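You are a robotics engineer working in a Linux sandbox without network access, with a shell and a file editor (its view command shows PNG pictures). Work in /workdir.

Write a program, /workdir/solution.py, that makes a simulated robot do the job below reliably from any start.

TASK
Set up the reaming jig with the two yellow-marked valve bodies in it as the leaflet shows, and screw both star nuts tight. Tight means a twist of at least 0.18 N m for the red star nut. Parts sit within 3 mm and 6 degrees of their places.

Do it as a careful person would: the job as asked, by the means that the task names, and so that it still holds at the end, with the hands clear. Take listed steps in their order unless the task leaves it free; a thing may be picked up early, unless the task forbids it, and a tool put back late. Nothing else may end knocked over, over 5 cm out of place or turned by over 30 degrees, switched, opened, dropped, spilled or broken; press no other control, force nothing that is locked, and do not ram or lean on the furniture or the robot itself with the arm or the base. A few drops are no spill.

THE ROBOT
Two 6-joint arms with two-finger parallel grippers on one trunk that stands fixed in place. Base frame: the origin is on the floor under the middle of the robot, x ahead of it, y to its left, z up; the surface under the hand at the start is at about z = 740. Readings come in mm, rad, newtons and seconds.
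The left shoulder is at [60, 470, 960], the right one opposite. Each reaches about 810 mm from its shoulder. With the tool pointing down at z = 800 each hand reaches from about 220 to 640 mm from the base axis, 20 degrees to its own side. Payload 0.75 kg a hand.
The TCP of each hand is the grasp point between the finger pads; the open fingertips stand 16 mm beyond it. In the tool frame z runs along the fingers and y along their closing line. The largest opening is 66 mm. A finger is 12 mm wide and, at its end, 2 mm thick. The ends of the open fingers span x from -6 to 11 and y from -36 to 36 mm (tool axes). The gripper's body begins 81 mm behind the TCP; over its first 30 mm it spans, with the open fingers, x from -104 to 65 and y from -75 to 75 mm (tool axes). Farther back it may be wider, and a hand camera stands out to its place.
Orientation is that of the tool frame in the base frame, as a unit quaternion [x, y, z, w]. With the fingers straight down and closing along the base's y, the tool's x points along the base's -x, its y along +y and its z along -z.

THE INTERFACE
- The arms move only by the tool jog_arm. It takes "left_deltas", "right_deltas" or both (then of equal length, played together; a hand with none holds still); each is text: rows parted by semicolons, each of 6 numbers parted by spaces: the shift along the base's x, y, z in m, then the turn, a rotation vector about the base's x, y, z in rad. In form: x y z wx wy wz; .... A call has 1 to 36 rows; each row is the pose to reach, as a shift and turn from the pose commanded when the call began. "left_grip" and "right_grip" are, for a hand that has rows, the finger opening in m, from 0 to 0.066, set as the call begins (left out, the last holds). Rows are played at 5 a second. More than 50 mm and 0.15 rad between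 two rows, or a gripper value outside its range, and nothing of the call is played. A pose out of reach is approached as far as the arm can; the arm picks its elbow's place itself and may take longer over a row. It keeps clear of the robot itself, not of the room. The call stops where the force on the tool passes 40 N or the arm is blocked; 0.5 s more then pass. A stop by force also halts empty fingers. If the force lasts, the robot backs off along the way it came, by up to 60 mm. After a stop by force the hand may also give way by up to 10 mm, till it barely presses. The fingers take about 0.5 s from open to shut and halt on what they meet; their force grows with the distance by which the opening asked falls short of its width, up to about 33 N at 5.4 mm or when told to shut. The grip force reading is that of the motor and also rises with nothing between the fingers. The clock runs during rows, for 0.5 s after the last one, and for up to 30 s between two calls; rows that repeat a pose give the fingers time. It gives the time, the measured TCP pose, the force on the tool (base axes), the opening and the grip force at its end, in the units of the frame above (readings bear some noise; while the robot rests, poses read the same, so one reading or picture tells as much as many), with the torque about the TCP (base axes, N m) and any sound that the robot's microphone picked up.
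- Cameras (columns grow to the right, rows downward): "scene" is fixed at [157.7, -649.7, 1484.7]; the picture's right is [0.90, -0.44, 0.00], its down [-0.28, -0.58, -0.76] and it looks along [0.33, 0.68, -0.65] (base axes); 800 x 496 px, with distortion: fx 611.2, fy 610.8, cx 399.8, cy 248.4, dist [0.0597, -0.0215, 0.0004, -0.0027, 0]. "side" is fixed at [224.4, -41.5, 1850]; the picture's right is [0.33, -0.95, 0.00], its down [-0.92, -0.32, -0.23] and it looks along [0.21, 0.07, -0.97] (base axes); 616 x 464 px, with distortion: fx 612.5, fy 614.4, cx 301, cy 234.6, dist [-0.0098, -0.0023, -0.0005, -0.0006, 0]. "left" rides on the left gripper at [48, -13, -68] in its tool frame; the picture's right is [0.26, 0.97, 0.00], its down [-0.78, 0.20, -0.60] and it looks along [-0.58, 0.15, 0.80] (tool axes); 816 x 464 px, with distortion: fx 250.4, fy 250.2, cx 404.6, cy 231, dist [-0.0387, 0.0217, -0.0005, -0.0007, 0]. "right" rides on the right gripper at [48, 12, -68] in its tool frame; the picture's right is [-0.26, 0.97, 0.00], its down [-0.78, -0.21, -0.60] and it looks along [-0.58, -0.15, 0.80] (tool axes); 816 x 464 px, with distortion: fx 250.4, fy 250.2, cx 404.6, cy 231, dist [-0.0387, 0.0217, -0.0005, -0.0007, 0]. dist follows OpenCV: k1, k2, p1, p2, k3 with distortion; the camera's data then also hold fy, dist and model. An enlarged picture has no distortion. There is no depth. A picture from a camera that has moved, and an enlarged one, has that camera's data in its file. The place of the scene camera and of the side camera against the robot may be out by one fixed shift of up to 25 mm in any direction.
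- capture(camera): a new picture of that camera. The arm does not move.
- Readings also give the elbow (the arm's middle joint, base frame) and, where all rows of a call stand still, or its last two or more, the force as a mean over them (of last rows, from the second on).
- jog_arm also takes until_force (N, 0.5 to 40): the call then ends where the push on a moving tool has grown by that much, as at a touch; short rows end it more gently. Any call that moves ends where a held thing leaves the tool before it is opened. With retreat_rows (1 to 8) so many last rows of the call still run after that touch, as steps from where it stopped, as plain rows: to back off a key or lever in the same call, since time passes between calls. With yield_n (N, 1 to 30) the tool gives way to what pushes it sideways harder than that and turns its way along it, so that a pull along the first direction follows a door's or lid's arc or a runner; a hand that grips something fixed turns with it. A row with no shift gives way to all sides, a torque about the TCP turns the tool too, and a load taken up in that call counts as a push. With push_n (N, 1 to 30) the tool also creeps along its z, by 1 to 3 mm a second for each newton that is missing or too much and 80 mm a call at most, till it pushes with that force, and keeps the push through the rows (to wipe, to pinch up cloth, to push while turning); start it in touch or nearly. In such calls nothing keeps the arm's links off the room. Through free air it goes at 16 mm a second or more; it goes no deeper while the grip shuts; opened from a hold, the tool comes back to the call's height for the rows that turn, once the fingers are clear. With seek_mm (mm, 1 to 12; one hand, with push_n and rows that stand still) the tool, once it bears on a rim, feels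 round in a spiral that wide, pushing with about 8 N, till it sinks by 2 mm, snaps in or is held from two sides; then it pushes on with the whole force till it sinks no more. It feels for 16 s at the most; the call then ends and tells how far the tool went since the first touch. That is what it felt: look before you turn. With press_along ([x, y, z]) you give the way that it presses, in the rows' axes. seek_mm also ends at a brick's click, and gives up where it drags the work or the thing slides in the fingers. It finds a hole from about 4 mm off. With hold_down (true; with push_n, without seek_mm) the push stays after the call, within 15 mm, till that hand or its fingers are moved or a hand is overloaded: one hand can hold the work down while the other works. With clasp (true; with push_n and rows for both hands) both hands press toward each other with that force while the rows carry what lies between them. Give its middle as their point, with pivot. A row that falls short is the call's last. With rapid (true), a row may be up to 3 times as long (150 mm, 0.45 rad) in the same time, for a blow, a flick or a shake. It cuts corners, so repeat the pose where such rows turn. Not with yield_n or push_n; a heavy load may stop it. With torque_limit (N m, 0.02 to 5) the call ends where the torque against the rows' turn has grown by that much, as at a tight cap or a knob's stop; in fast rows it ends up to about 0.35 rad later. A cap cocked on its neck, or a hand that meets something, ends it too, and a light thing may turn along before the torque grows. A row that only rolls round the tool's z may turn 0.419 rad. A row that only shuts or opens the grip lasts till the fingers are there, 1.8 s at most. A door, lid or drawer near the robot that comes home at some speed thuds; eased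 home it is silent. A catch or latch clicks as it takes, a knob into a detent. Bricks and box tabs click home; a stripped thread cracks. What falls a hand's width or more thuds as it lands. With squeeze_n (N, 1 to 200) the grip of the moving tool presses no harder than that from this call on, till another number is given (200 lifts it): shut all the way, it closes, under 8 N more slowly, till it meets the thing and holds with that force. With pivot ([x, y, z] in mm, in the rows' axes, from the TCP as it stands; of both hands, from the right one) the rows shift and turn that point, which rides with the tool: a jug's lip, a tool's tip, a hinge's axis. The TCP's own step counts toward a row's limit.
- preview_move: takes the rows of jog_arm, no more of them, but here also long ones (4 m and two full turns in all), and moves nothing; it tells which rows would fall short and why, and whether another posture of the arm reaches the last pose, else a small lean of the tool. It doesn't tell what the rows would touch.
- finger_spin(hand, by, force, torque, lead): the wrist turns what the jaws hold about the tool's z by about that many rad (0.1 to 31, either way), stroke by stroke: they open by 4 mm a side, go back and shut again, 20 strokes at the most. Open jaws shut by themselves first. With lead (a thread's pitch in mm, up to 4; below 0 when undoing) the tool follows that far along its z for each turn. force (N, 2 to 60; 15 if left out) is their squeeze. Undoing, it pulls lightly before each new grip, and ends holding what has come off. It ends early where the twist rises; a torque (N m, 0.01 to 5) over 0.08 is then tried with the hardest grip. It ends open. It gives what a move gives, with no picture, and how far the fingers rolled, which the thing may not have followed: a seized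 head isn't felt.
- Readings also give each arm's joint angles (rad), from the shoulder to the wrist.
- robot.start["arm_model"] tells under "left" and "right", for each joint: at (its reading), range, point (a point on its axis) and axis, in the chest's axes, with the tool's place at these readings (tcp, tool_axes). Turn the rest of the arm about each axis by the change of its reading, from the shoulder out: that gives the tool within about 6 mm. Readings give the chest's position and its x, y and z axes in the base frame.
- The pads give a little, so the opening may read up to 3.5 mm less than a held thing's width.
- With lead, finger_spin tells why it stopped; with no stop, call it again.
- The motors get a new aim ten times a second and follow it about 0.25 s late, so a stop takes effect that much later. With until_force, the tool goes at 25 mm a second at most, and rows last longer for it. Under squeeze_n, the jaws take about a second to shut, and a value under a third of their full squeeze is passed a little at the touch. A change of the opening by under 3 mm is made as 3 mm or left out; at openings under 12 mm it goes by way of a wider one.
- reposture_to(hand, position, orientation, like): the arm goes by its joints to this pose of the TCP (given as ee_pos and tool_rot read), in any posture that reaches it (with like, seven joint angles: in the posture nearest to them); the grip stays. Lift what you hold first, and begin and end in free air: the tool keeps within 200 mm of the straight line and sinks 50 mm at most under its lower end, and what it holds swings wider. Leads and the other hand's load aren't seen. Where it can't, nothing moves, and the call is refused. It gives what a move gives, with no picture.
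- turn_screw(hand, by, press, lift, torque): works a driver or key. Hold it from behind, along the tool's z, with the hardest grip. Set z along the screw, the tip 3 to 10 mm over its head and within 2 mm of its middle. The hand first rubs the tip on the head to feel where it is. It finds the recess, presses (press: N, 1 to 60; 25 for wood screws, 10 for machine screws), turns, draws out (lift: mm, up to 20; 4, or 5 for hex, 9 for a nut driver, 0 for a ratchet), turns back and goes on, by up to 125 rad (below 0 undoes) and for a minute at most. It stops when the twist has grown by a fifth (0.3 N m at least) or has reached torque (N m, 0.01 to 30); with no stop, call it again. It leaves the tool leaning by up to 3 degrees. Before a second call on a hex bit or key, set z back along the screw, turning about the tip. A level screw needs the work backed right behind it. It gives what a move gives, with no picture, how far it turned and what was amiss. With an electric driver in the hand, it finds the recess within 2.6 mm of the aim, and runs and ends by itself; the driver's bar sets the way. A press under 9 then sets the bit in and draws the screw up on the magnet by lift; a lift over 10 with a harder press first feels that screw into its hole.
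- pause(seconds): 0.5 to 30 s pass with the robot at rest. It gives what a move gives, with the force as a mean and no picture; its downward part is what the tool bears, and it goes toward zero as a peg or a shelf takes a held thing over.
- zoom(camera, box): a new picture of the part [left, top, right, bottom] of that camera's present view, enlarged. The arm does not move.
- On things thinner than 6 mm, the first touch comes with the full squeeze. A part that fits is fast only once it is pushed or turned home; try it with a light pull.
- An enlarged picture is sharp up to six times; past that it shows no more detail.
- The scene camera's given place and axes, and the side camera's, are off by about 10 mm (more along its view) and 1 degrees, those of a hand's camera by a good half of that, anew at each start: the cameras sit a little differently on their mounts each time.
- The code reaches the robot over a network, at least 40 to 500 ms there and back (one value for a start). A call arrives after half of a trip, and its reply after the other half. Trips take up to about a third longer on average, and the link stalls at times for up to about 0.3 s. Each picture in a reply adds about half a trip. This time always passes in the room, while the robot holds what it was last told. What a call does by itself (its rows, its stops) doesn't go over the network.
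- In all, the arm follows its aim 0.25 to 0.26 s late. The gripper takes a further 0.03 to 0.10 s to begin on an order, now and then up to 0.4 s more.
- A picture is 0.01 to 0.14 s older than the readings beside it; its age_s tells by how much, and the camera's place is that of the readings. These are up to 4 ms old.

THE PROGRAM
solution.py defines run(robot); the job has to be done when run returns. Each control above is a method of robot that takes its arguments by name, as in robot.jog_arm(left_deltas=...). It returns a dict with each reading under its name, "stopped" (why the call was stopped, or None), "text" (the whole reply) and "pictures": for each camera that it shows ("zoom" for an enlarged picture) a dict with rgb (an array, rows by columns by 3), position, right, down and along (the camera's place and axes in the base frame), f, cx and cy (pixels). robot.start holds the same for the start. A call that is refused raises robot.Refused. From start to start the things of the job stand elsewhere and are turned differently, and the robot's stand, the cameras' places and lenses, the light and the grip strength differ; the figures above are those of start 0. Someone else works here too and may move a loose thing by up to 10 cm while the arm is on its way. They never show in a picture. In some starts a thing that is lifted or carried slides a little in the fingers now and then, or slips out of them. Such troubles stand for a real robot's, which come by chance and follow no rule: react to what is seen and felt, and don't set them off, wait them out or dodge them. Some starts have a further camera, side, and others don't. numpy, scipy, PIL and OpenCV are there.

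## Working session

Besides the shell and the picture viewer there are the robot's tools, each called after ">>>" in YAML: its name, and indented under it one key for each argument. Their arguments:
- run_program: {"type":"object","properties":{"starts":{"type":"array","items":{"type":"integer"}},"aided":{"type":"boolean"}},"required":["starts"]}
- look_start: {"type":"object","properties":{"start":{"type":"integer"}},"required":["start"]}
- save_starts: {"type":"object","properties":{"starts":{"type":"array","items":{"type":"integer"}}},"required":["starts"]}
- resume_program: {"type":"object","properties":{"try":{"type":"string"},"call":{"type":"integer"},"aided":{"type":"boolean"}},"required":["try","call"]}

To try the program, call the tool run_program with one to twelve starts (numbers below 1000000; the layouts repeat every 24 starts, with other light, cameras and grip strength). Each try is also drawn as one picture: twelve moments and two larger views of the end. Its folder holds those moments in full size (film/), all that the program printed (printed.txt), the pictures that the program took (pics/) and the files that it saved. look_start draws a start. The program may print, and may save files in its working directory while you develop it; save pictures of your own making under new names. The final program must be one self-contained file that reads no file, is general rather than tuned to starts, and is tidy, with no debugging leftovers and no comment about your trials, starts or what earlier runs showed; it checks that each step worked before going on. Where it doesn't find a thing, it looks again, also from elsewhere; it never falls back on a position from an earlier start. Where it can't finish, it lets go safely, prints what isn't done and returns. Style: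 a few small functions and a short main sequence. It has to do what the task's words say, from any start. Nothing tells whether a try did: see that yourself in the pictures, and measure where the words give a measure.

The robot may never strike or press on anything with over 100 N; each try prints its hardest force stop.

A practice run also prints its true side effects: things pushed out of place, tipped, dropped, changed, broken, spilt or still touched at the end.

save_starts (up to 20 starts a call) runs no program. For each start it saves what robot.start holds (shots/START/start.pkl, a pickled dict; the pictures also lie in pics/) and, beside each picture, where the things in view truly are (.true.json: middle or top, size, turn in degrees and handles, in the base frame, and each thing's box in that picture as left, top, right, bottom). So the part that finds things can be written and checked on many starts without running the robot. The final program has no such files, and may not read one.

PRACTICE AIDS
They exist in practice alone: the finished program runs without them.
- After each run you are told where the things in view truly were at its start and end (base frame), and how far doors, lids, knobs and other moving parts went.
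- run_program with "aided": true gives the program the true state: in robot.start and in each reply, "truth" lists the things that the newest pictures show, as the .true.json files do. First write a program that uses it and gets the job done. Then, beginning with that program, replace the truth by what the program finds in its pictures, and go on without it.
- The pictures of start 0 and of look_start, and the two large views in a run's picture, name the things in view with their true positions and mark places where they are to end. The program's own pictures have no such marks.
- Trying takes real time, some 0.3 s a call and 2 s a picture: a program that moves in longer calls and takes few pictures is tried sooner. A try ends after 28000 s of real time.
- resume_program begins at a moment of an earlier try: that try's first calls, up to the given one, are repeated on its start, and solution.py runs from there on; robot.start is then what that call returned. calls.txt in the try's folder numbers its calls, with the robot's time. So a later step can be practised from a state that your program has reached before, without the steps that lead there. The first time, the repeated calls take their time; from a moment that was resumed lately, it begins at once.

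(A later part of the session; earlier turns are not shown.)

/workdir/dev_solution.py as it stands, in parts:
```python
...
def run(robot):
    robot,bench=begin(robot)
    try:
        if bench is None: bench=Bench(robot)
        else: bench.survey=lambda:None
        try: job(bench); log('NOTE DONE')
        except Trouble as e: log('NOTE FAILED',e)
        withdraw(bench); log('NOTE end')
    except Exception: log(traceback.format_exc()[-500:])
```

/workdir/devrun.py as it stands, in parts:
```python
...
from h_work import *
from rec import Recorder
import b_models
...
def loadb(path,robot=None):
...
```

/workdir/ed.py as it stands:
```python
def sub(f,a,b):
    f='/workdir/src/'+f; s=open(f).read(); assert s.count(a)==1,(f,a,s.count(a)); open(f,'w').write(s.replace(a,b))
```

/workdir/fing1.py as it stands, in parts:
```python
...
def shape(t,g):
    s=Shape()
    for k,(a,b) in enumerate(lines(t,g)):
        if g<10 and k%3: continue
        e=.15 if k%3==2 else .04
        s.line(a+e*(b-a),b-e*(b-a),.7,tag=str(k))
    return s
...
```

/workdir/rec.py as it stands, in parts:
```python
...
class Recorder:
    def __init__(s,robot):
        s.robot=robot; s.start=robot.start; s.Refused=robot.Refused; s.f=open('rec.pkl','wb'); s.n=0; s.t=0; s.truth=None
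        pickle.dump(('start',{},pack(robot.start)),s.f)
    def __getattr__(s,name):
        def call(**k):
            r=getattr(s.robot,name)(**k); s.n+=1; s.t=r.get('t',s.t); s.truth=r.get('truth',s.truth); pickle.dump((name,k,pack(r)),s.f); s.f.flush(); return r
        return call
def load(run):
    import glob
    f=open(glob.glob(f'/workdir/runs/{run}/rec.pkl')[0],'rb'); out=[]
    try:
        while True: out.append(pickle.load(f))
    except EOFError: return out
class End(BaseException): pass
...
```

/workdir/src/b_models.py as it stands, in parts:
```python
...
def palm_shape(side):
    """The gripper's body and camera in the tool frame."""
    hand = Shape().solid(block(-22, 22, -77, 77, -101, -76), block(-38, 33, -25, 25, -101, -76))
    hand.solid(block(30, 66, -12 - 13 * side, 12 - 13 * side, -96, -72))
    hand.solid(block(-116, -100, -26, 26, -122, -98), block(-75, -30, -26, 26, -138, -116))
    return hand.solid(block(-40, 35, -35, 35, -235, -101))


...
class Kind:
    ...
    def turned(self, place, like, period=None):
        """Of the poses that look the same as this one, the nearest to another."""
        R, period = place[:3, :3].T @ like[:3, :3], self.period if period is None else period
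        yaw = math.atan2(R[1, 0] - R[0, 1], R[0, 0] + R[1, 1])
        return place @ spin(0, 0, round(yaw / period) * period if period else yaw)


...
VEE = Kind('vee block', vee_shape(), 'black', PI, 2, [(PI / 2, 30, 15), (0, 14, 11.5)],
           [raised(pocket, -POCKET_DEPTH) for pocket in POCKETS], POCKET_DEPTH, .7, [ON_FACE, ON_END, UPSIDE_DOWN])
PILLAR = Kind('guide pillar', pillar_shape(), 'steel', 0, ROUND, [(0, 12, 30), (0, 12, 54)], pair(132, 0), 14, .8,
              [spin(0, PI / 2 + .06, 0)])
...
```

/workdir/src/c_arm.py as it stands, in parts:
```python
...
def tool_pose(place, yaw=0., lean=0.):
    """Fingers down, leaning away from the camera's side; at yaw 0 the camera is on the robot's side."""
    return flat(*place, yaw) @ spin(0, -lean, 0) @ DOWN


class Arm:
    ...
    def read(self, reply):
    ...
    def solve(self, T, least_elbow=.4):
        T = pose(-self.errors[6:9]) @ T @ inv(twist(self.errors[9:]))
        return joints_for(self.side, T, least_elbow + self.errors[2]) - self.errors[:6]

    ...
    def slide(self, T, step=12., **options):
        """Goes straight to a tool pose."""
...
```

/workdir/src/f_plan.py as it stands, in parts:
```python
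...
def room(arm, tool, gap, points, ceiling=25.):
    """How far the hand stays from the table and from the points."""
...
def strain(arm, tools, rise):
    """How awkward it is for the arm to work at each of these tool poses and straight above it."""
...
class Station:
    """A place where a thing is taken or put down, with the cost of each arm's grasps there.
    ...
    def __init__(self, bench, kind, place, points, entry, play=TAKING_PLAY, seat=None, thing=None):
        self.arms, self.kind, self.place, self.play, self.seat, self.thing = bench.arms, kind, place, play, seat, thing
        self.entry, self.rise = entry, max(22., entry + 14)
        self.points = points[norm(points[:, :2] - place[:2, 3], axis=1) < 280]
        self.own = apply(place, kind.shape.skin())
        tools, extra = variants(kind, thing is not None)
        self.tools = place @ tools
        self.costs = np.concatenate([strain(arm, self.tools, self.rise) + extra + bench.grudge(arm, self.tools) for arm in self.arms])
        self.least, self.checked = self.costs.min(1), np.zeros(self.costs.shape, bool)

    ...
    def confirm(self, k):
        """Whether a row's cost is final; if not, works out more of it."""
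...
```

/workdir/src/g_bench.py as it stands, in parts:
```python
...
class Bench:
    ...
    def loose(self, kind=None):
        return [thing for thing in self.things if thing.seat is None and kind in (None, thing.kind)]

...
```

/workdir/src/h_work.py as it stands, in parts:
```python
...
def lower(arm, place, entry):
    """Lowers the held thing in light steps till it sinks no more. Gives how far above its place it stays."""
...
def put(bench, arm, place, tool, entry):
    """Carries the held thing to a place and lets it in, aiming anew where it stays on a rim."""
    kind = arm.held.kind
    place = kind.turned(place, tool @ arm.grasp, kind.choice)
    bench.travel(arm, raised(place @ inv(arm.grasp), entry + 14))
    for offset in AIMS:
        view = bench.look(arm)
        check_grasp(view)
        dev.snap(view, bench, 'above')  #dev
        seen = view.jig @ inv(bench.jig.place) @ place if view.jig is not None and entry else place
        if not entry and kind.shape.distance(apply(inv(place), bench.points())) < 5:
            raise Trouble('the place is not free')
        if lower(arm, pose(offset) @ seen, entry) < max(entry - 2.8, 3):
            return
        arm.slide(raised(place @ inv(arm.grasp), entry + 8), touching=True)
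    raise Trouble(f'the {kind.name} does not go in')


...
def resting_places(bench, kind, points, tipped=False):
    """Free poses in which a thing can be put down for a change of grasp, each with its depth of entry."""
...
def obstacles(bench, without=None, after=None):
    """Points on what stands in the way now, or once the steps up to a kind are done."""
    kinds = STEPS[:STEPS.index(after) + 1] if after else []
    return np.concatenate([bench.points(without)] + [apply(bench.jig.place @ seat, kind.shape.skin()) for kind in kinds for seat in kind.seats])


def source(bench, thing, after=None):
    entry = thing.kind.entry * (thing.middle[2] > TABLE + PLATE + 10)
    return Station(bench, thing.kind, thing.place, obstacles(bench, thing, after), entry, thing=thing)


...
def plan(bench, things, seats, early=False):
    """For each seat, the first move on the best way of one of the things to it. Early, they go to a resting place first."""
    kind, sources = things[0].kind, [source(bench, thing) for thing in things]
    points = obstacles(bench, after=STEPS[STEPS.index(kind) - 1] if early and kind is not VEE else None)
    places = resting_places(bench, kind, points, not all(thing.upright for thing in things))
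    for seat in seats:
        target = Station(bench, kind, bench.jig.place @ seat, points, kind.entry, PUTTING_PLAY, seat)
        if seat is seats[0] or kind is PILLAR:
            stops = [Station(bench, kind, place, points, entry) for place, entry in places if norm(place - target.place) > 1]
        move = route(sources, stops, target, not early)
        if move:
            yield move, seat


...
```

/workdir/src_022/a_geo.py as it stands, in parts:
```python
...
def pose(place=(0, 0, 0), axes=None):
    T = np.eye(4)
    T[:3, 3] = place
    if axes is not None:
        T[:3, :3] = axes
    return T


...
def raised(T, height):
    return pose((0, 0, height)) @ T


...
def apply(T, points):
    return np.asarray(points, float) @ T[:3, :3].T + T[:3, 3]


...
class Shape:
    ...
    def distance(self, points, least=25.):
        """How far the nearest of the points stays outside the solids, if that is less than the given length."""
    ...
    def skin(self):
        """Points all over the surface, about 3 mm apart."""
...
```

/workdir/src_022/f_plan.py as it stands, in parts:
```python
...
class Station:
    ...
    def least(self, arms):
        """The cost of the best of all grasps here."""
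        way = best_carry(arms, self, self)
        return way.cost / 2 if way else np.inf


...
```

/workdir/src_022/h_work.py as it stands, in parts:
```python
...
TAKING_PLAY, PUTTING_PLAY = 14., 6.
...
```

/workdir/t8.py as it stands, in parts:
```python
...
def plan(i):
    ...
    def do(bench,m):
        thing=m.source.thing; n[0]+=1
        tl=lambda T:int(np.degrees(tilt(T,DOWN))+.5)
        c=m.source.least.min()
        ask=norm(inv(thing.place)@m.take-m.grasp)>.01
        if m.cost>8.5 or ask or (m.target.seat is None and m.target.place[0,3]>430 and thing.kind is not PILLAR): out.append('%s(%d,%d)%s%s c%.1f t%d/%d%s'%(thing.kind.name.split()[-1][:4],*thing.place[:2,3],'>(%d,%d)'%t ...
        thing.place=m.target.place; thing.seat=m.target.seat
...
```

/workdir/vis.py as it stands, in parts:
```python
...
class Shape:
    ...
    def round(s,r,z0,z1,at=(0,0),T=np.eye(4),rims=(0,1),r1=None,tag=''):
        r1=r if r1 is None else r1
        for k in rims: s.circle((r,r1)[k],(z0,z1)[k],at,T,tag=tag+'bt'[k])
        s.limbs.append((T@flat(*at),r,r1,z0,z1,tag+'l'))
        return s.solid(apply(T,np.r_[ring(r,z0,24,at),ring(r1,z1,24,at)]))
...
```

```bash
cd /workdir && cat src_022/f_plan.py | sed -n 1,140p; grep -n "LOWEST, HIGHEST" src_022/c_arm.py
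```

```text
from d_see import *  #dev


# ---------------------------------------------------------------- choosing grasps and ways

LEANS = np.radians([0, 8, -8, 16, -16, 23, -23, 30, -30, 37, -37, 45, -45, 55, -55, 67, -67, 80, -80])
PAD = np.array([PAD_X, 0, TIP - 3])
Way = namedtuple('Way', 'cost arm width take put')


@lru_cache
def grasps(kind):
    """The ways to hold a thing: the tool's pose in the thing's frame, and the width there."""
    found = []
    for (yaw, width, height), lean in product(kind.holds, LEANS):
        pad = (0, 0, height + 3 * math.cos(lean) + 5 * abs(math.sin(lean)))
        found.append((tool_pose(pad, yaw, lean) @ pose(-PAD), width))
    return found


def room(arm, tool, gap, points, ceiling=25.):
    """How far the hand stays from the table and from the points."""
    fingers, palm, back = finger_shape(round(gap)), palm_shape(arm.side), inv(tool)
    tips = apply(tool, fingers.corners[0])[:, 2].min()
    lowest = apply(tool, np.concatenate(palm.corners + fingers.corners[1::2]))[:, 2].min()
    points = points[points[:, 2] > min(tips - 1, lowest - ceiling)]
    inside = apply(back, points)
    return min(fingers.distance(inside[points[:, 2] > tips - 1], ceiling), palm.distance(inside, ceiling + 4) - 4,
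               lowest - TABLE - 4, ceiling if tips > TABLE - 4 else -1)


def strain(arm, tool, rise):
    """How awkward it is for the arm to work at a tool pose and straight above it."""
    cost = (tilt(tool, DOWN) / (45 * DEG)) ** 2
    sight = unit(tool[:3, :3] @ (PAD - arm.mount[:3, 3]))
    cost += (max(0., sight[2] + .75) / .35) ** 2
    ends = [arm.solve(raised(tool, height)) for height in (0, rise)]
    if not all(map(arm.allows, ends)) or np.abs(ends[0] - ends[1]).max() > .6 or not arm.off_trunk(tool @ pose((0, 0, -20))):
        return np.inf
    margin = np.minimum(np.min(ends, 0) - LOWEST, HIGHEST - np.max(ends, 0))
    return cost + (np.maximum(1 - margin / .35, 0) ** 2).sum() * 1.5 + (ends[0][5] / 4) ** 2


class Station:
    """A place where a thing is taken or put down, with the cost of each grasp there."""

    def __init__(self, kind, place, points, rise, play, seat=None):
        self.kind, self.place, self.rise, self.play, self.seat = kind, place, rise, play, seat
        self.points = points[norm(points[:, :2] - place[:2, 3], axis=1) < 280]
        self.own = apply(place, kind.shape.skin())

    @lru_cache(4096)
    def reachable(self, arm, index):
        turns = self.kind.turns
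        tools = [self.place @ spin(0, 0, 2 * PI * k / turns) @ grasps(self.kind)[index][0] for k in range(turns)]
        costs = [strain(arm, tool, self.rise) if abs(tool[2, 1]) < .3 and tool[2, 2] < 0 else np.inf for tool in tools]
        return [(costs[k], tools[k]) for k in np.argsort(costs) if costs[k] < np.inf]

    def bound(self, arm, index):
        return min([cost for cost, _ in self.reachable(arm, index)], default=np.inf)

    @lru_cache(4096)
    def best(self, arm, index):
        """The lowest cost of a grasp here, and its tool pose."""
        best, gap = (np.inf, None), grasps(self.kind)[index][1] + self.play
        for cost, tool in self.reachable(arm, index):
            if cost < best[0] and palm_shape(arm.side).distance(apply(inv(tool), self.own)) > 5:
                space = min(room(arm, raised(tool, height), gap, self.points, 12) for height in (0, self.rise / 2))
                cost += (6 / (space + .5)) ** 2 - .23 if space > .5 else np.inf
                best = min(best, (cost, tool), key=lambda c: c[0])
        return best

    @lru_cache(4096)
    def least(self, arms):
        """The cost of the best of all grasps here."""
        way = best_carry(arms, self, self)
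        return way.cost / 2 if way else np.inf


def best_carry(arms, source, target, limit=np.inf):
    """The cheapest way from one station to another, or None."""
    choices = [(source.bound(arm, k) + target.bound(arm, k), arm, k)
               for arm in arms for k in range(len(grasps(source.kind))) if source.bound(arm, k) < limit]
    best = None
    for bound, arm, k in sorted(choices, key=lambda choice: choice[0]):
        if bound < limit and source.bound(arm, k) + target.best(arm, k)[0] < limit:
            (taking, take), (putting, put) = source.best(arm, k), target.best(arm, k)
            if taking + putting < limit:
                best, limit = Way(taking + putting, arm, grasps(source.kind)[k][1], take, put), taking + putting
    return best
9:LOWEST, HIGHEST = np.array([-1.6, -1.5, .55, -2.6, .3, -2.95]), np.array([1.6, 1.15, 2.9, 2.6, 2.1, 2.95])
```

```bash
cd /workdir && (OMP_NUM_THREADS=1 timeout 560 python t8.py 2>&1 | sort -n | cut -c1-330)
```

```text
0 11s n18 body(615,-49)r c3.8 t33/30*
1 10s n20 
2 20s n23 wash(619,-47)>(330,-30)r c10.2 t41/41*
3 19s n19 bloc(565,142)l c3.3 t15/8*
4 17s n20 
5 27s n22 bloc(437,75)r c6.9 t39/37*; bloc(599,-70)r c6.3 t32/30*; bloc(602,96)>(320,0)l c7.5 t26/23*
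6 11s n21 
7 10s n22 bloc(573,59)>(310,-30)l c6.2 t26/23*
8 12s n23 bloc(647,78)>(380,230)l c9.2 t32/30*; body(652,29)>(401,240)l c9.7 t39/37*; body(739,-209)>(457,-137)r c13.2 t51/50*; bush(606,-286)>(450,-30)r c3.7 t16/16; wash(486,-205)>(450,-30)r c4.0 t16/16; nut(523,-117)>(450,-30)r c3.9 t16/16; l41/70
9 14s n18 
10 17s n18 bloc(574,109)l c3.8 t21/16*
11 11s n17 bloc(552,90)l c4.1 t15/8*
12 17s n20 
13 7s n10 bloc(387,374)>(310,60)l c9.4 t0/0; bloc(555,242)l c3.8 t33/30*; bloc(608,114)l c5.7 t26/23*; FAIL no way to bring a guide pillar to its seat
14 15s n21 bloc(687,442)l c8.4 t13/0*; l29/80
15 13s n21 bloc(600,22)>(410,-10)r c19.4 t45/45
16 11s n21 
17 11s n19 
18 31s n21 
19 20s n19 bush(580,-77)r c2.9 t20/16*
20 12s n22 bloc(467,75)l c4.1 t8/8*; bloc(678,164)l c4.7 t26/23*
21 22s n20 bloc(419,40)r c3.9 t32/30*; body(631,-72)>(447,-277)r c5.6 t37/37
22 16s n21 
23 11s n18 body(647,-70)r c5.7 t43/41*
```

```bash
cd /workdir && cat > t23.py <<'E'
from devrun import *
import h_work
for i in range(24):
    b=loadb('sv/%d.pkl'%i); b.failures=[]; b.fallen=None; b.swings=[0]
    ps=b.loose(PILLAR); out=[]
    def per(s):
        for k in range(len(s.least)):
            while s.least[k]<np.inf and not s.confirm(k): pass
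        return s.least.reshape(2,-1)
    for p in ps: out.append(per(source(b,p,VEE)))
    for seat in PILLAR.seats:
        out.append(per(Station(b,PILLAR,b.jig.place@seat,obstacles(b,after=VEE),PILLAR.entry,PUTTING_PLAY,seat)))
    print(i,b.jig.place[:2,3].round(),ps[0].place[:2,3].round(),' | '.join('%.1f %.1f'%tuple(o.min(1)) for o in out))
    if i==13: print([(np.degrees(LEANS[k%len(LEANS)]).round(),k//len(LEANS),round(out[2][1][k],1)) for k in np.nonzero(out[2][1]<np.inf)[0]])
E
OMP_NUM_THREADS=1 python t23.py
```

```text
0 [471.  60.] [516. 305.] 0.0 inf | 0.0 inf | 0.1 inf | 2.2 0.1
1 [459. 100.] [477. 357.] 0.0 inf | 0.0 inf | 0.1 inf | 1.4 0.2
2 [521.  62.] [539. 324.] 0.0 inf | 0.0 inf | 0.1 inf | 5.0 0.2
3 [469.  15.] [564. 280.] 0.0 inf | 0.0 inf | 0.1 5.0 | 5.2 0.1
4 [512. -57.] [641. 200.] 0.4 inf | 0.1 inf | 0.2 4.3 | inf 0.1
5 [502. -42.] [535. 201.] 0.0 inf | 0.0 inf | 0.2 7.3 | inf 0.1
6 [504.  39.] [609. 272.] 0.1 inf | 0.1 inf | 0.1 inf | 4.2 0.2
7 [ 520. -154.] [450.  51.] 0.0 0.9 | 0.0 1.9 | 1.1 1.5 | inf 0.1
8 [556.  80.] [488. 289.] 0.0 inf | 0.0 inf | 0.1 inf | 3.4 1.1
9 [469. -10.] [510. 280.] 0.0 inf | 0.0 inf | 0.1 4.9 | 4.6 0.1
10 [476.  -2.] [556. 256.] 0.0 inf | 0.0 inf | 0.1 4.4 | 4.9 0.1
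11 [468.   1.] [413. 281.] 0.0 inf | 0.0 inf | 0.1 4.9 | 4.7 0.1
12 [463. -55.] [435. 156.] 0.0 3.6 | 0.0 inf | 0.1 2.4 | inf 0.1
13 [508.   6.] [630. 253.] 0.4 inf | 0.3 inf | 0.2 inf | inf 0.1
[]
14 [557. 143.] [605. 389.] 0.0 inf | 0.0 inf | 0.1 inf | 2.3 1.6
15 [524. -52.] [463. 242.] 0.0 inf | 0.0 inf | 0.2 4.3 | inf 0.1
16 [457.  76.] [580. 292.] 0.0 inf | 0.0 inf | 0.1 inf | 1.2 0.2
17 [491. 109.] [529. 322.] 0.0 inf | 0.0 inf | 0.1 inf | 1.3 0.1
18 [514. 142.] [691. 392.] 0.3 inf | 0.2 inf | 0.1 inf | 1.4 1.2
19 [473.  25.] [527. 295.] 0.0 inf | 0.0 inf | 0.1 5.0 | 8.4 0.1
20 [526. 145.] [616. 468.] 0.0 inf | 0.0 inf | 0.1 inf | 1.4 1.0
21 [515. -43.] [580. 250.] 0.0 inf | 0.0 inf | 0.2 4.5 | inf 0.1
22 [513.  56.] [598. 261.] 0.1 inf | 0.0 inf | 0.1 inf | 4.5 0.3
23 [520.  62.] [631. 206.] 0.4 inf | 0.1 inf | 0.1 inf | 5.1 0.2
```

```bash
cd /workdir && cat > t23.py <<'E'
from devrun import *
np.set_printoptions(precision=2,suppress=True,linewidth=150)
b=loadb('sv/13.pkl'); b.failures=[]; b.fallen=None; b.swings=[0]
pts=obstacles(b,after=VEE)
for arm,seat in zip(b.arms,PILLAR.seats[::-1]):
    P=b.jig.place@seat; print(arm.name,P[:3,3],np.degrees(arm.errors[:6]),arm.errors[6:12])
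    out=math.atan2(P[1,3]-470*arm.side,P[0,3]-60)
    for h in (30,54):
      for lean in (45,50,55,60,67):
        l=lean*DEG
        T=tool_pose(P[:3,3]+(0,0,h+3*math.cos(l)+5*math.sin(l)),out,l)@pose(-PAD)
        print(h,lean,arm.solve(T),arm.solve(raised(T,28))[[2,4]],strain(arm,T[None],28),'%.1f'%room(arm,T,18,pts),'%.1f'%palm_shape(arm.side).distance(apply(inv(T)@P,PILLAR.shape.skin())))
E
OMP_NUM_THREADS=1 python t23.py
```

```text
left [ 520.05 -125.88  760.  ] [-0.59 -0.03 -0.14  0.01 -1.   -0.71] [-10.28   0.85   0.06   0.07   0.    -0.56]
30 45 [ 0.91  1.29  0.4   0.01  0.68 -0.  ] [0.4  0.73] [inf] -7.0 25.0
30 50 [ 0.91  1.28  0.48  0.02  0.53 -0.01] [0.49 0.57] [inf] -7.0 25.0
30 55 [ 0.91  1.21  0.67  0.03  0.32 -0.02] [0.69 0.36] [inf] -6.9 25.0
30 60 [ 0.91  1.18  0.78  0.07  0.15 -0.06] [0.81 0.19] [inf] -7.0 25.0
30 67 [ 0.91  1.17  0.88  3.02  0.1  -3.01] [0.91 0.06] [inf] -5.6 25.0
54 45 [ 0.91  1.25  0.4   0.01  0.72 -0.  ] [0.4  0.77] [inf] -7.1 25.0
54 50 [ 0.91  1.23  0.49  0.01  0.57 -0.01] [0.48 0.62] [inf] -7.1 25.0
54 55 [ 0.91  1.16  0.69  0.02  0.36 -0.02] [0.69 0.4 ] [inf] -7.2 25.0
54 60 [ 0.91  1.13  0.8   0.06  0.18 -0.05] [0.81 0.23] [inf] -6.8 25.0
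54 67 [ 0.91  1.12  0.91  2.95  0.07 -2.94] [0.93 0.03] [inf] -5.1 25.0
right [516.74 138.1  760.  ] [ 1.52  0.11 -0.18 -1.84  1.22 -0.97] [ 9.51  2.21  0.08  0.08  0.08 -0.89]
30 45 [0.91 1.29 0.4  0.02 0.64 0.03] [0.4  0.69] [inf] -6.9 25.0
30 50 [0.91 1.21 0.61 0.01 0.43 0.04] [0.62 0.47] [inf] -6.2 25.0
30 55 [ 0.91  1.16  0.76 -0.    0.24  0.06] [0.77 0.28] [inf] -5.9 25.0
30 60 [ 0.91  1.14  0.85 -0.07  0.08  0.12] [0.87 0.12] [inf] -5.9 25.0
30 67 [ 0.91  1.14  0.94 -3.01  0.09  3.07] [0.97 0.06] [inf] -5.9 25.0
54 45 [0.91 1.25 0.4  0.02 0.68 0.03] [0.4  0.73] [inf] -6.8 25.0
54 50 [0.91 1.17 0.62 0.01 0.47 0.04] [0.61 0.52] [inf] -6.4 25.0
54 55 [0.91 1.12 0.77 0.   0.28 0.05] [0.77 0.32] [inf] -5.8 25.0
54 60 [ 0.91  1.09  0.87 -0.04  0.11  0.1 ] [0.88 0.15] [inf] -5.8 25.0
54 67 [ 0.91  1.09  0.97 -2.98  0.06  3.03] [0.99 0.02] [inf] -5.8 25.0
```

```bash
cd /workdir && python - <<'E'
from ed import sub
sub('f_plan.py',"        self.tools = place @ tools\n","        self.tools, extra = place @ tools, extra + 3 * (place[2, 2] < .9)\n")
sub('h_work.py',"places = resting_places(bench, kind, points, not all(thing.upright for thing in things))","places = resting_places(bench, kind, points, kind is PILLAR or not all(thing.upright for thing in things))")
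sub('h_work.py',"""    kind = arm.held.kind
    place = kind.turned(place, tool @ arm.grasp, kind.choice)
""","""    kind, blocked = arm.held.kind, 0
    place = kind.turned(place, tool @ arm.grasp, kind.choice)
""")
sub('h_work.py',"""        if lower(arm, pose(offset) @ seen, entry) < max(entry - 2.8, 3):
            return
        arm.slide(raised(place @ inv(arm.grasp), entry + 8), touching=True)
""","""        height = lower(arm, pose(offset) @ seen, entry)
        if height < max(entry - 2.8, 3):
            return
        arm.slide(raised(place @ inv(arm.grasp), max(entry, height) + 8), touching=True)
        blocked += height > entry + 6
        if blocked > 1:
            break
""")
s=open('rec.py').read()
s=s.replace("""            r=getattr(s.robot,name)(**k); s.n+=1;""","""            if s.n>s.limit: raise End()
            r=getattr(s.robot,name)(**k); s.n+=1;""").replace("s.f=open('rec.pkl','wb'); s.n=0;","s.f=open('rec.pkl','wb'); s.n=0; s.limit=1500;")
open('rec.py','w').write(s)
s=open('dev_solution.py').read()
s=s.replace("    except Exception: log","    except End: log('NOTE LIMIT')\n    except Exception: log")
open('dev_solution.py','w').write(s)
s=open('devrun.py').read().replace("from rec import Recorder","from rec import Recorder,End")
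open('devrun.py','w').write(s)
E
cp dev_solution.py solution.py; sed -i 's/m.cost>8.5 or ask/m.cost>8.5 or ask or m.target.place[2,2]<.9 or thing.place[2,2]<.9/' t8.py; OMP_NUM_THREADS=1 python t8.py 13 3 5 19; python lg.py 015_start7 | cut -c1-400
```

```text
13 16s n24 bloc(387,374)>(310,60)l c9.4 t0/0; bloc(555,242)l c3.8 t33/30*; bloc(608,114)l c5.7 t26/23*; pill(640,302)>(342,122)l c15.3 t66/27; pill(342,122)r c6.5 t27/67; body(622,-11)>(327,107)r c10.4 t41/41
3 23s n19 bloc(565,142)l c3.3 t15/8*
19 19s n19 bush(580,-77)r c2.9 t20/16*
5 26s n22 bloc(437,75)r c6.9 t39/37*; bloc(599,-70)r c6.3 t32/30*; bloc(602,96)>(320,0)l c7.5 t26/23*
== 015_start7 23 moves
47 vee [23 10] r30 c1.4 t8: !52 vee block does not show
479 wash [-102 10] r24 c0.9 t23: !491 stopped in row 1 (right hand): held thing left tool; command !491 lost <407.1 -428.0 764.9 y-0.8 t0.8>
494 wash [-102 10] r24 c0.9 t23: H.99(0.3,-0.9,p-0.9) L4[-3.5 -2.6 -57.9] H1.00(0.0,-0.1,p-0.4) L4[-3.2 -2.5 -37.3] H1.00(0.0,0.0,p0.1) L7[-3.2 -2.0 -34.7] H1.00(-0.0,0.0,p-0.1) L8[-1.1 -0.6 -27.0] H1.00(0.1,-0.2,p-0.3) L8[-0.8 -0.0 1.2] S.99 [-0.2 -0.5 -1.9] 0.51
```

```bash
cd /workdir && awk '$1>=488 && $1<=540' runs/015_start7/log.txt | grep -v " cal " | cut -c1-260; python - <<'E'
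from rec import load
import numpy as np
L=load('015_start7')
for n in range(500,522):
    name,k,r=L[n]
    if name!='capture': print(n,name,r['right_ee_pos'],r['right_wrist_force'],np.round(r['right_joint angles'],3),r['stopped'],k.get('right_deltas','').split(';')[-1][:32])
E
```

```text
 488   788    settle [1.2 1.5 -1.5]
 489   789   gripped 22.80 24 [1.0 -0.6 -1.5]
 491   792 TROUBLE stopped in row 1 (right hand): the held thing left the tool; the commanded pose is now the measured one
 491   792 NOTE lost <407.1 -428.0 764.9 y-0.8 t0.8>
 494   795   new washer <417.2 -439.9 738.8 y0.0 t0.0> 337.15 []
 494   795 direct [1.0, 0.1]
 494   795 MOVE washer <417.2 -439.9 738.8 y0.0 t0.0> [-102.0 10.0] <525.1 -51.5 835.0 y-87.2 t0.0> right 24 0.95 <425.1 -437.8 756.1 y-165.0 t23.0> <523.4 -59.5 852.4 y77.8 t23.0>
 497   800   locate <417.2 -439.9 738.8 y0.0 t0.0> <416.5 -440.3 737.5 y0.0 t0.2> 1.00
 499   803    settle [1.2 0.3 -0.6]
 501   805    settle [-0.5 -0.2 -1.6]
 502   806    settle [-0.5 -0.2 -1.7]
 503   807    settle [-0.6 -0.2 -1.6]
 504   809   gripped 22.80 24 [-0.5 -0.8 -1.7]
 508   817   in hand 0.99 [0.3 -0.2 -0.9] [0.1 -0.9 0.1] 22.40
 511   821   lower [-4.1 -1.2 -51.4] [-4.0 -1.9 -53.4] [-2.5 -2.0 -54.3] [-3.5 -2.6 -57.9]
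 513   823   in hand 1.00 [0.0 0.0 -0.1] [0.0 -0.4 0.0] 22.40
 516   827   lower [-1.3 -1.6 -31.8] [-3.2 -2.8 -36.3] [-3.1 -2.4 -37.0] [-3.2 -2.5 -37.3]
 518   828   in hand 1.00 [0.0 0.0 0.0] [-0.0 0.1 -0.0] 22.40
 524   837   lower [-2.3 -2.4 -40.3] [-1.8 0.3 -31.2] [-2.4 -2.4 -37.4] [-0.4 -1.4 -29.6] [-1.2 -0.6 -29.9] [-3.7 -1.4 -34.2] [-3.2 -2.0 -34.7]
 526   838   in hand 1.00 [-0.0 -0.0 0.0] [0.0 -0.1 0.0] 22.40
 533   848   lower [-3.1 -0.5 -39.1] [-0.2 -1.1 -30.5] [-1.2 -2.1 -33.0] [-0.2 -1.0 -25.3] [-0.1 -0.3 -25.3] [-0.8 -0.9 -26.0] [-0.7 -1.0 -26.4] [-1.1 -0.6 -27.0]
 535   849   in hand 1.00 [0.1 0.0 -0.2] [0.1 -0.3 0.1] 22.40
500 jog_arm [400.7, -429.0, 756.5] [-3.6, -0.1, 3.2] [ 0.134  0.635  0.     1.791 -0.03   1.124 -0.084] None 0.001857 0.000317 -0.010313 0.00
501 jog_arm [400.8, -429.1, 756.4] [2.5, 1.1, 12.0] [ 0.134  0.635  0.     1.792 -0.03   1.122 -0.086] None -0.004454 -0.000579 -0.002579 -0
502 jog_arm [400.8, -429.1, 756.4] [2.4, -0.1, 15.0] [ 0.134  0.634  0.     1.792 -0.03   1.122 -0.086] None -0.000107 -0.000011 -0.000742 -0
503 jog_arm [400.8, -429.1, 756.4] [1.0, -0.5, 16.2] [ 0.134  0.634  0.     1.792 -0.03   1.121 -0.086] None -0.000135 -0.000015 -0.000762 -0
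504 jog_arm [400.9, -428.6, 756.3] [-1.3, -0.4, 14.4] [ 0.134  0.634  0.     1.794 -0.026  1.121 -0.079] None  0.000000 0.000000 0.000000 -0.0
505 jog_arm [401.7, -429.5, 778.8] [5.0, 1.2, -2.7] [ 0.133  0.581  0.     1.794 -0.028  1.171 -0.082] None  0.004640 -0.000697 0.034732 0.0
506 jog_arm [518.9, -55.2, 918.7] [-7.2, -4.4, -1.2] [0.658 0.824 0.    0.799 0.255 1.23  2.416] None  0.116916 0.377746 0.140225 0.01
507 jog_arm [522.1, -55.7, 903.4] [6.8, 5.1, 0.3] [0.656 0.824 0.    0.852 0.255 1.162 2.395] None 0.002307 -0.003004 -0.005713 0.0
509 jog_arm [522.1, -55.4, 905.3] [8.7, 6.0, -0.1] [0.651 0.812 0.    0.876 0.279 1.141 2.379] None -0.000715 0.000643 0.007230 0.02
510 jog_arm [520.8, -55.1, 906.1] [4.9, 3.4, -2.0] [0.653 0.81  0.    0.876 0.279 1.147 2.382] None -0.003035 0.003312 0.003860 0.00
511 jog_arm [521.5, -54.7, 909.7] [8.2, 6.3, 0.2] [0.653 0.803 0.    0.878 0.279 1.14  2.375] None -0.000024 -0.000043 0.000839 -0.
512 jog_arm [520.7, -55.2, 884.7] [1.1, 1.0, 1.3] [0.653 0.831 0.    0.908 0.284 1.101 2.363] None  -0.001358 -0.001316 -0.043947 -
514 jog_arm [522.2, -54.3, 889.0] [8.2, 6.7, -0.4] [0.653 0.815 0.    0.927 0.286 1.073 2.361] None  0.005843 -0.000887 0.024372 0.0
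515 jog_arm [522.3, -54.6, 889.6] [4.9, 4.1, -2.1] [0.653 0.813 0.    0.929 0.286 1.075 2.361] None -0.000177 -0.000115 0.001550 0.0
516 jog_arm [522.3, -54.6, 889.9] [4.9, 4.9, -2.0] [0.653 0.812 0.    0.929 0.286 1.075 2.361] None -0.000023 -0.000020 0.000673 -0.
517 jog_arm [522.3, -55.3, 891.9] [7.5, 5.5, -1.2] [0.651 0.81  0.    0.929 0.286 1.079 2.361] None -0.000688 -0.000631 0.000495 0.0
519 jog_arm [522.0, -57.8, 882.9] [-4.6, -2.3, 0.1] [0.646 0.826 0.    0.927 0.291 1.087 2.354] None  -0.000649 -0.001644 -0.026658 -
520 jog_arm [522.4, -55.3, 888.9] [7.8, 5.4, -1.4] [0.649 0.812 0.    0.934 0.291 1.072 2.354] None  -0.000487 0.004820 0.022724 0.0
521 jog_arm [520.5, -56.1, 881.2] [-3.5, -3.6, -0.2] [0.651 0.822 0.    0.937 0.288 1.073 2.37 ] None  -0.002561 -0.001854 -0.026405 -
```

>>> run_program:
  starts: [1,4]

```text
start 1: the program ran to its end; ended at 1706 s after 860 calls; force stops 0; side effects: rj vee0 on the floor; picture: runs/025_start1/film.png
truly, at the start (base frame, mm): black vee block middle [293.0, 398.0, 753.0], turned 46.0 degrees; black vee block middle [277.0, 334.0, 753.0], turned 38.0 degrees; black vee block middle [395.0, 322.0, 753.0], turned -154.0 degrees; black vee block middle [572.0, 189.0, 753.0], turned 48.0 degrees; black vee block middle [583.0, 247.0, 753.0], turned 165.0 degrees; black vee block middle [544.0, 300.0, 753.0], turned -92.0 degrees; blue bridge plate middle [307.0, 146.0, 746.0], turned 107.0 degrees; yellow-marked valve body middle [591.0, 118.0, 765.0], turned 158.0 degrees; guide pillar middle [486.0, 402.0, 789.0], turned -114.0 degrees; knurled guide bush middle [371.0, -340.0, 751.0], turned -121.0 degrees; thick brass washer middle [325.0, -41.0, 744.0], turned -75.0 degrees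; yellow-marked valve body middle [495.0, -199.0, 765.0], turned -69.0 degrees; guide pillar middle [465.0, 356.0, 789.0], turned -114.0 degrees; knurled guide bush middle [573.0, -258.0, 751.0], turned 154.0 degrees; thick brass washer middle [268.0, -274.0, 744.0], turned -80.0 degrees; red star nut middle [399.0, -130.0, 750.0], turned 37.0 degrees
truly, at the end (base frame, mm): black vee block middle [-665.0, 416.0, 13.0], turned 0.0 degrees; black vee block middle [443.0, 150.0, 766.0], turned -90.0 degrees; black vee block middle [470.0, 78.0, 766.0], turned 180.0 degrees; black vee block middle [470.0, 177.0, 766.0], turned -179.0 degrees; black vee block middle [443.0, 50.0, 766.0], turned 90.0 degrees; black vee block middle [470.0, 24.0, 766.0], turned -180.0 degrees; blue bridge plate middle [307.0, 146.0, 746.0], turned 107.0 degrees; yellow-marked valve body middle [591.0, 118.0, 765.0], turned 158.0 degrees; guide pillar middle [486.0, 402.0, 789.0], turned -114.0 degrees; knurled guide bush middle [371.0, -340.0, 751.0], turned -121.0 degrees; thick brass washer middle [325.0, -41.0, 744.0], turned -75.0 degrees; yellow-marked valve body middle [495.0, -199.0, 765.0], turned -69.0 degrees; guide pillar middle [465.0, 356.0, 789.0], turned -114.0 degrees; knurled guide bush middle [573.0, -258.0, 751.0], turned 154.0 degrees; thick brass washer middle [268.0, -274.0, 744.0], turned -80.0 degrees; red star nut middle [399.0, -130.0, 750.0], turned 37.0 degrees

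start 4: the program ran to its end; ended at 1050 s after 574 calls; force stops 8, the hardest at 58 N; side effects: rj pillar1 is still touched; picture: runs/025_start4/film.png
truly, at the start (base frame, mm): black vee block middle [369.0, 46.0, 753.0], turned -142.0 degrees; black vee block middle [392.0, 232.0, 753.0], turned 11.0 degrees; black vee block middle [395.0, 142.0, 753.0], turned 124.0 degrees; black vee block middle [616.0, -79.0, 753.0], turned 112.0 degrees; black vee block middle [442.0, 281.0, 753.0], turned 0.0 degrees; black vee block middle [353.0, 141.0, 753.0], turned 70.0 degrees; blue bridge plate middle [380.0, -154.0, 746.0], turned -86.0 degrees; yellow-marked valve body middle [593.0, -169.0, 765.0], turned -151.0 degrees; guide pillar middle [624.0, 258.0, 789.0], turned -77.0 degrees; knurled guide bush middle [444.0, -124.0, 751.0], turned 137.0 degrees; thick brass washer middle [485.0, -300.0, 744.0], turned 146.0 degrees; yellow-marked valve body middle [723.0, -403.0, 765.0], turned -28.0 degrees; guide pillar middle [635.0, 210.0, 789.0], turned -77.0 degrees; knurled guide bush middle [464.0, -354.0, 751.0], turned 125.0 degrees; thick brass washer middle [460.0, -451.0, 744.0], turned 79.0 degrees; red star nut middle [309.0, -144.0, 750.0], turned 19.0 degrees
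truly, at the end (base frame, mm): black vee block middle [520.0, -127.0, 766.0], turned 180.0 degrees; black vee block middle [520.0, 27.0, 766.0], turned 0.0 degrees; black vee block middle [520.0, -73.0, 766.0], turned 0.0 degrees; black vee block middle [493.0, 0.0, 766.0], turned 90.0 degrees; black vee block middle [493.0, -100.0, 766.0], turned -90.0 degrees; black vee block middle [519.0, -27.0, 766.0], turned 0.0 degrees; blue bridge plate middle [380.0, -154.0, 746.0], turned -86.0 degrees; yellow-marked valve body middle [593.0, -169.0, 765.0], turned -151.0 degrees; guide pillar middle [520.0, 82.0, 791.0], turned -115.0 degrees; knurled guide bush middle [444.0, -124.0, 751.0], turned 137.0 degrees; thick brass washer middle [485.0, -300.0, 744.0], turned 146.0 degrees; yellow-marked valve body middle [723.0, -403.0, 765.0], turned -28.0 degrees; guide pillar middle [283.0, 479.0, 981.0], turned -12.0 degrees; knurled guide bush middle [464.0, -354.0, 751.0], turned 125.0 degrees; thick brass washer middle [460.0, -451.0, 744.0], turned 79.0 degrees; red star nut middle [309.0, -144.0, 750.0], turned 19.0 degrees
```

```bash
cd /workdir && python lg.py 025_start1 0 130 | cut -c1-300; python lg.py 025_start4 0 2000| cut -c1-420
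```

```text
== 025_start1 5 moves
32 vee [77 10] l30 c1.0 t16: H.82(-0.4,-0.2,p0.1) L7[0.5 0.9 1.1] S.87 [-0.9 0.9 -0.2] 2.48
52 vee [-77 10] l30 c0.9 t16: H.82(0.2,-0.9,p2.8) L8[-0.3 0.0 0.4] S.82 [0.2 -0.1 -1.0] 1.03
75 vee [23 10] l30 c0.7 t8: H.85(-0.4,0.6,p-0.1) L7[0.5 0.7 2.2] S.84 [-0.9 0.7 -0.5] 2.95
95 vee [50 -17] l14 c0.5 t8: H.86(-0.1,-1.2,p-0.1) L6[0.5 0.3 0.1] S.85 [1.3 0.6 0.8] 3.03
115 vee [-50 -17] l14 c0.3 t8: !126 stopped in row 5 (left hand): held thing left tool; commande !126 lost <324.8 394.9 845.9 y33.5 t0.5>
== 025_start4 13 moves
32 vee [-77 10] l14 c6.7 t41: H.93(-0.3,1.0,p-0.5) L8[0.4 -0.4 0.3] S.91 [-0.4 0.1 -1.7] 1.87
52 vee [77 10] r14 c6.2 t45: H.86(0.3,-0.0,p0.1) L8[-0.1 0.8 0.5] S.93 [-0.0 -0.1 -0.8] 1.91
74 vee [-23 10] r14 c3.6 t30: H.84(-0.8,-0.4,p-0.0) L10[-2.9 -0.4 -3.8] S.76 [0.2 -0.1 -1.0] 0.35
97 vee relay l14 c4.0 t0: H.80(0.3,2.2,p-0.2) L3[0.1 -0.4 0.2]
113 vee [23 10] r14 c1.5 t30: H.88(-0.0,-0.6,p-1.6) L7[-0.2 -0.3 1.0] S.95 [0.0 0.5 -1.7] 1.62
135 vee relay l14 c3.6 t0: H.88(-0.6,-1.2,p-0.5) L4[-1.2 2.1 0.7]
153 vee [50 -17] r14 c1.1 t0: H.75(0.0,1.8,p-1.9) L9[-0.4 -0.1 2.1] S.90 [0.3 0.1 -0.6] 0.70
177 vee [-50 -17] r30 c4.8 t30: H.82(-0.2,-0.2,p-0.5) L4[-1.3 1.0 0.5] S.85 [-0.5 0.0 -0.9] 2.61
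195 pill relay l12 c7.7 t16: H.68(-0.5,1.1,p-0.4) L11[-0.1 0.7 0.9]
222 pill [132 10] r12 c4.8 t50: !233 stopped in row 3 (right hand): force on tool passed its limi !233 lost <530.7 72.6 790.1 y58.7 t1.6>
262 pill [132 10] r12 c2.9 t41: !266 guide pillar does not show !319   659    guess 0.15 [5.9 2.4 5.3] [11.6 22.2 23.4] <719.7 434.9 754.4 y-0.0 t0.1> [0.0 0.0 1.0] 0.01 !319   659    guess 0.58 [59.4 38.2 63.3] [49.1 49.5 56.9] <739.3 405.5 751.1 y-92.5 t86.6> [-1.0 -0.0 -0.1] 0.01 !319   659    guess 0.11 [-9.1 10.5 -7.7] [10.2 25.7 22.0] <713.3 425.6 753.1 y-0.0 t0.1> [0.0 0.0 1.0] 0.01 !319   659    guess 0.57 [4
319 pill relay l12 c8.1 t16: H.66(0.1,0.5,p-0.7) L7[-7.0 -5.7 -13.3] H.62(0.1,0.2,p8.9) L30[-0.8 -1.1 -17.0] H.62(-0.3,0.4,p10.4) L9[-2.6 0.1 -20.2] H.47(-1.3,-0.4,p-1.2) L5[0.6 2.9 -12.0] H.47(1.7,-0.1,p13.2) L5[-2.6 -0.8 -13.6] H.71(2.2,-2.5,p9.0) L8[-2.8 -0.2 -12.4] H.72(0.9,-0.1,p12.3) L10[-1.4 0.8 -11.8] H.67(0.8,-0.3,p13.4) L4[-2.7 1.2 -25.7] !417 guide pillar does not go in H.59(0.8,-0.1,p11.9) L11[-0.4 -1.8 0
433 pill relay l12 c7.8 t16: H.75(-1.2,-0.6,p2.5) L30[-1.9 -1.1 -18.3] H.68(1.4,-1.3,p9.9) L6[8.2 13.5 -14.4] H.75(0.1,-0.2,p0.7) L30[-0.5 1.3 -13.6] H.50(1.6,-0.9,p-6.9) L5[-10.7 -8.6 -13.8] H.78(-3.4,1.6,p-8.7) L30[-0.8 0.3 -17.9] H.42(3.4,-0.8,p-9.1) L12[0.2 1.9 -14.5] H.56(-2.1,-0.2,p-6.4) !569 out of reach !569 out of reach !569 out of reach !569 out of reach !569 FAILED out of reach !569 out of reach !569 out o
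```

```bash
cd /workdir && awk '$1>=115 && $1<=150' runs/025_start1/log.txt | grep -v " cal " | cut -c1-200; python - <<'E'
from rec import load
import numpy as np
L=load('025_start1')
for n in range(120,132):
    name,k,r=L[n]
    if name!='capture': print(n,name,r['t'],r['left_ee_pos'],r['left_finger_gap'],r['left_wrist_force'],r['stopped'],len(k.get('left_deltas','').split(';')),k.get('left_deltas','').split(';')[-1][:32], r['text'][-150:].replace('\n','|') if 'sound' in r['text'] or 'thud' in r['text'] else '')
print(L[126][1]); print(L[126][2]['text'])
E
```

```text
 115   202   seat 0.85 [1.3 0.6 0.8] 3.03
 115   202 MOVE vee block <307.2 405.6 739.7 y42.9 t0.1> [-50.0 -17.0] <445.0 151.3 753.0 y-93.0 t0.0> left 14 0.38 <311.0 409.2 767.3 y-137.1 t8.0> <444.7 146.1 780.6 y87.0 t8.0>
 119   212   locate <307.2 405.6 739.7 y42.9 t0.1> <307.6 406.5 738.5 y42.9 t0.4> 0.76
 122   216    settle [1.4 -0.7 0.7]
 123   218    settle [-0.9 -0.5 -0.3]
 124   219   gripped 13.40 14 [-1.9 -0.4 -0.6]
 126   223 TROUBLE stopped in row 5 (left hand): the held thing left the tool; the commanded pose is now the measured one
 126   223 NOTE lost <324.8 394.9 845.9 y33.5 t0.5>
120 jog_arm 213.8 [296.8, 399.9, 784.9] 27.6 [0.3, 0.0, 2.3] None 3  -0.001496 -0.000416 -0.020737 0 
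121 jog_arm 215.2 [296.1, 402.7, 766.1] 27.6 [2.0, -0.4, 2.0] None 3  0.000468 0.002158 -0.018855 0.0 
122 jog_arm 216.3 [295.8, 402.3, 764.3] 27.6 [-3.1, 0.3, 1.0] None 2  0.004796 -0.002650 0.000010 -0. 
123 jog_arm 217.5 [297.9, 402.3, 765.3] 27.6 [-1.6, -0.2, -4.2] None 2  0.004175 -0.000646 0.005337 -0. 
124 jog_arm 219.2 [298.9, 402.2, 765.5] 13.4 [1.5, 0.8, 0.0] None 4  0.000000 0.000000 0.000000 -0.0 
125 jog_arm 220.5 [296.8, 402.2, 786.4] 13.4 [-0.3, 0.5, -3.9] None 3  -0.001108 -0.000152 0.022131 -0 
126 jog_arm 222.8 [316.1, 391.2, 873.3] 0.0 [0.0, 0.6, 0.6] stopped in row 5 (left hand): the held thing left the tool; the commanded pose is now the measured one 23  0.140293 -0.260090 0.079940 0.0 , [0.0, 1.0, 0.0], [0.0, 0.0, 1.0]]|heard: thud|stopped in row 5 (left hand): the held thing left the tool; the commanded pose is now the measured one
127 reposture_to 223.7 [316.0, 391.2, 873.3] 0.0 [-1.9, 0.5, -0.7] None 1  
128 jog_arm 226.1 [264.7, 410.5, 932.9] 66.0 [2.7, -1.0, 0.7] None 8  -0.054207 0.019106 0.058408 0.0 
129 jog_arm 227.4 [264.2, 410.6, 932.7] 66.0 [-2.2, 0.6, -0.8] None 3  0.003244 -0.000978 0.000635 -0. 
131 jog_arm 230.4 [167.7, 355.8, 892.6] 66.0 [1.5, -1.9, 0.4] None 6  -0.100467 -0.054560 -0.041636 - 
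{'left_deltas': '-0.000953 0.000622 0.026535 0.001669 -0.002324 -0.001559; -0.001730 0.000780 0.053372 0.001745 -0.002039 -0.001822; -0.002501 0.000927 0.080209 0.001773 -0.001783 -0.002043; 0.011352 -0.008014 0.083538 0.002595 -0.011183 -0.130799; 0.024738 -0.017709 0.086463 0.003501 -0.019868 -0.259239; 0.037606 -0.028130 0.088985 0.004491 -0.027809 -0.387348; 0.049907 -0.039248 0.091110 0.005564 -0.034975 -0.515112; 0.061594 -0.051029 0.092841 0.006716 -0.041332 -0.642517; 0.072622 -0.063435 0.094184 0.007945 -0.046840 -0.769547; 0.082947 -0.076428 0.095145 0.009246 -0.051460 -0.896188; 0.092531 -0.089963 0.095731 0.010615 -0.055145 -1.022423; 0.101333 -0.103997 0.095949 0.012044 -0.057848 -1.148235; 0.109320 -0.118480 0.095808 0.013525 -0.059515 -1.273610; 0.116459 -0.133363 0.095315 0.015051 -0.060087 -1.398527; 0.122721 -0.148592 0.094480 0.016609 -0.059500 -1.522970; 0.128081 -0.164112 0.093312 0.018187 -0.057685 -1.646919; 0.132515 -0.179867 0.091823 0.019770 -0.054565 -1.770353; 0.136006 -0.195799 0.090023 0.021342 -0.050056 -1.893250; 0.138538 -0.211849 0.087922 0.022881 -0.044067 -2.015586; 0.140101 -0.227955 0.085533 0.024364 -0.036495 -2.137337; 0.140687 -0.244056 0.082868 0.025766 -0.027230 -2.258473; 0.140293 -0.260090 0.079940 0.027056 -0.016149 -2.378965; 0.140293 -0.260090 0.079940 0.027056 -0.016149 -2.378965'}
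t: 222.8
left_ee_pos: [316.1, 391.2, 873.3]
left_tool_rot: [-0.287, 0.956, -0.027, -0.057]
left_wrist_force: [0.0, 0.6, 0.6]
left_wrist_torque: [0.05, -0.01, -0.03]
left_finger_gap: 0.0
left_grasp_force: 26.0
left_joint angles: [0.222, -0.031, 0.0, 2.29, 0.126, 0.962, 0.728]
left_elbow: [108.9, 459.0, 1261.9]
right_ee_pos: [289.2, -480.8, 1019.4]
right_tool_rot: [-0.002, 1.0, -0.003, 0.002]
right_wrist_force: [-0.4, 0.4, 1.2]
right_wrist_torque: [0.01, 0.0, 0.01]
right_finger_gap: 66.0
right_grasp_force: 0.2
right_joint angles: [-0.042, -0.422, 0.0, 2.124, -0.005, 1.438, -0.045]
right_elbow: [-9.0, -467.0, 1258.0]
left joints allow a turn about the tool's z of: [3.665, -2.269]
chest position: [0.3, -0.0, 960.1]
chest axes: [[1.0, 0.0, 0.0], [0.0, 1.0, 0.0], [0.0, 0.0, 1.0]]
heard: thud
stopped in row 5 (left hand): the held thing left the tool; the commanded pose is now the measured one
```

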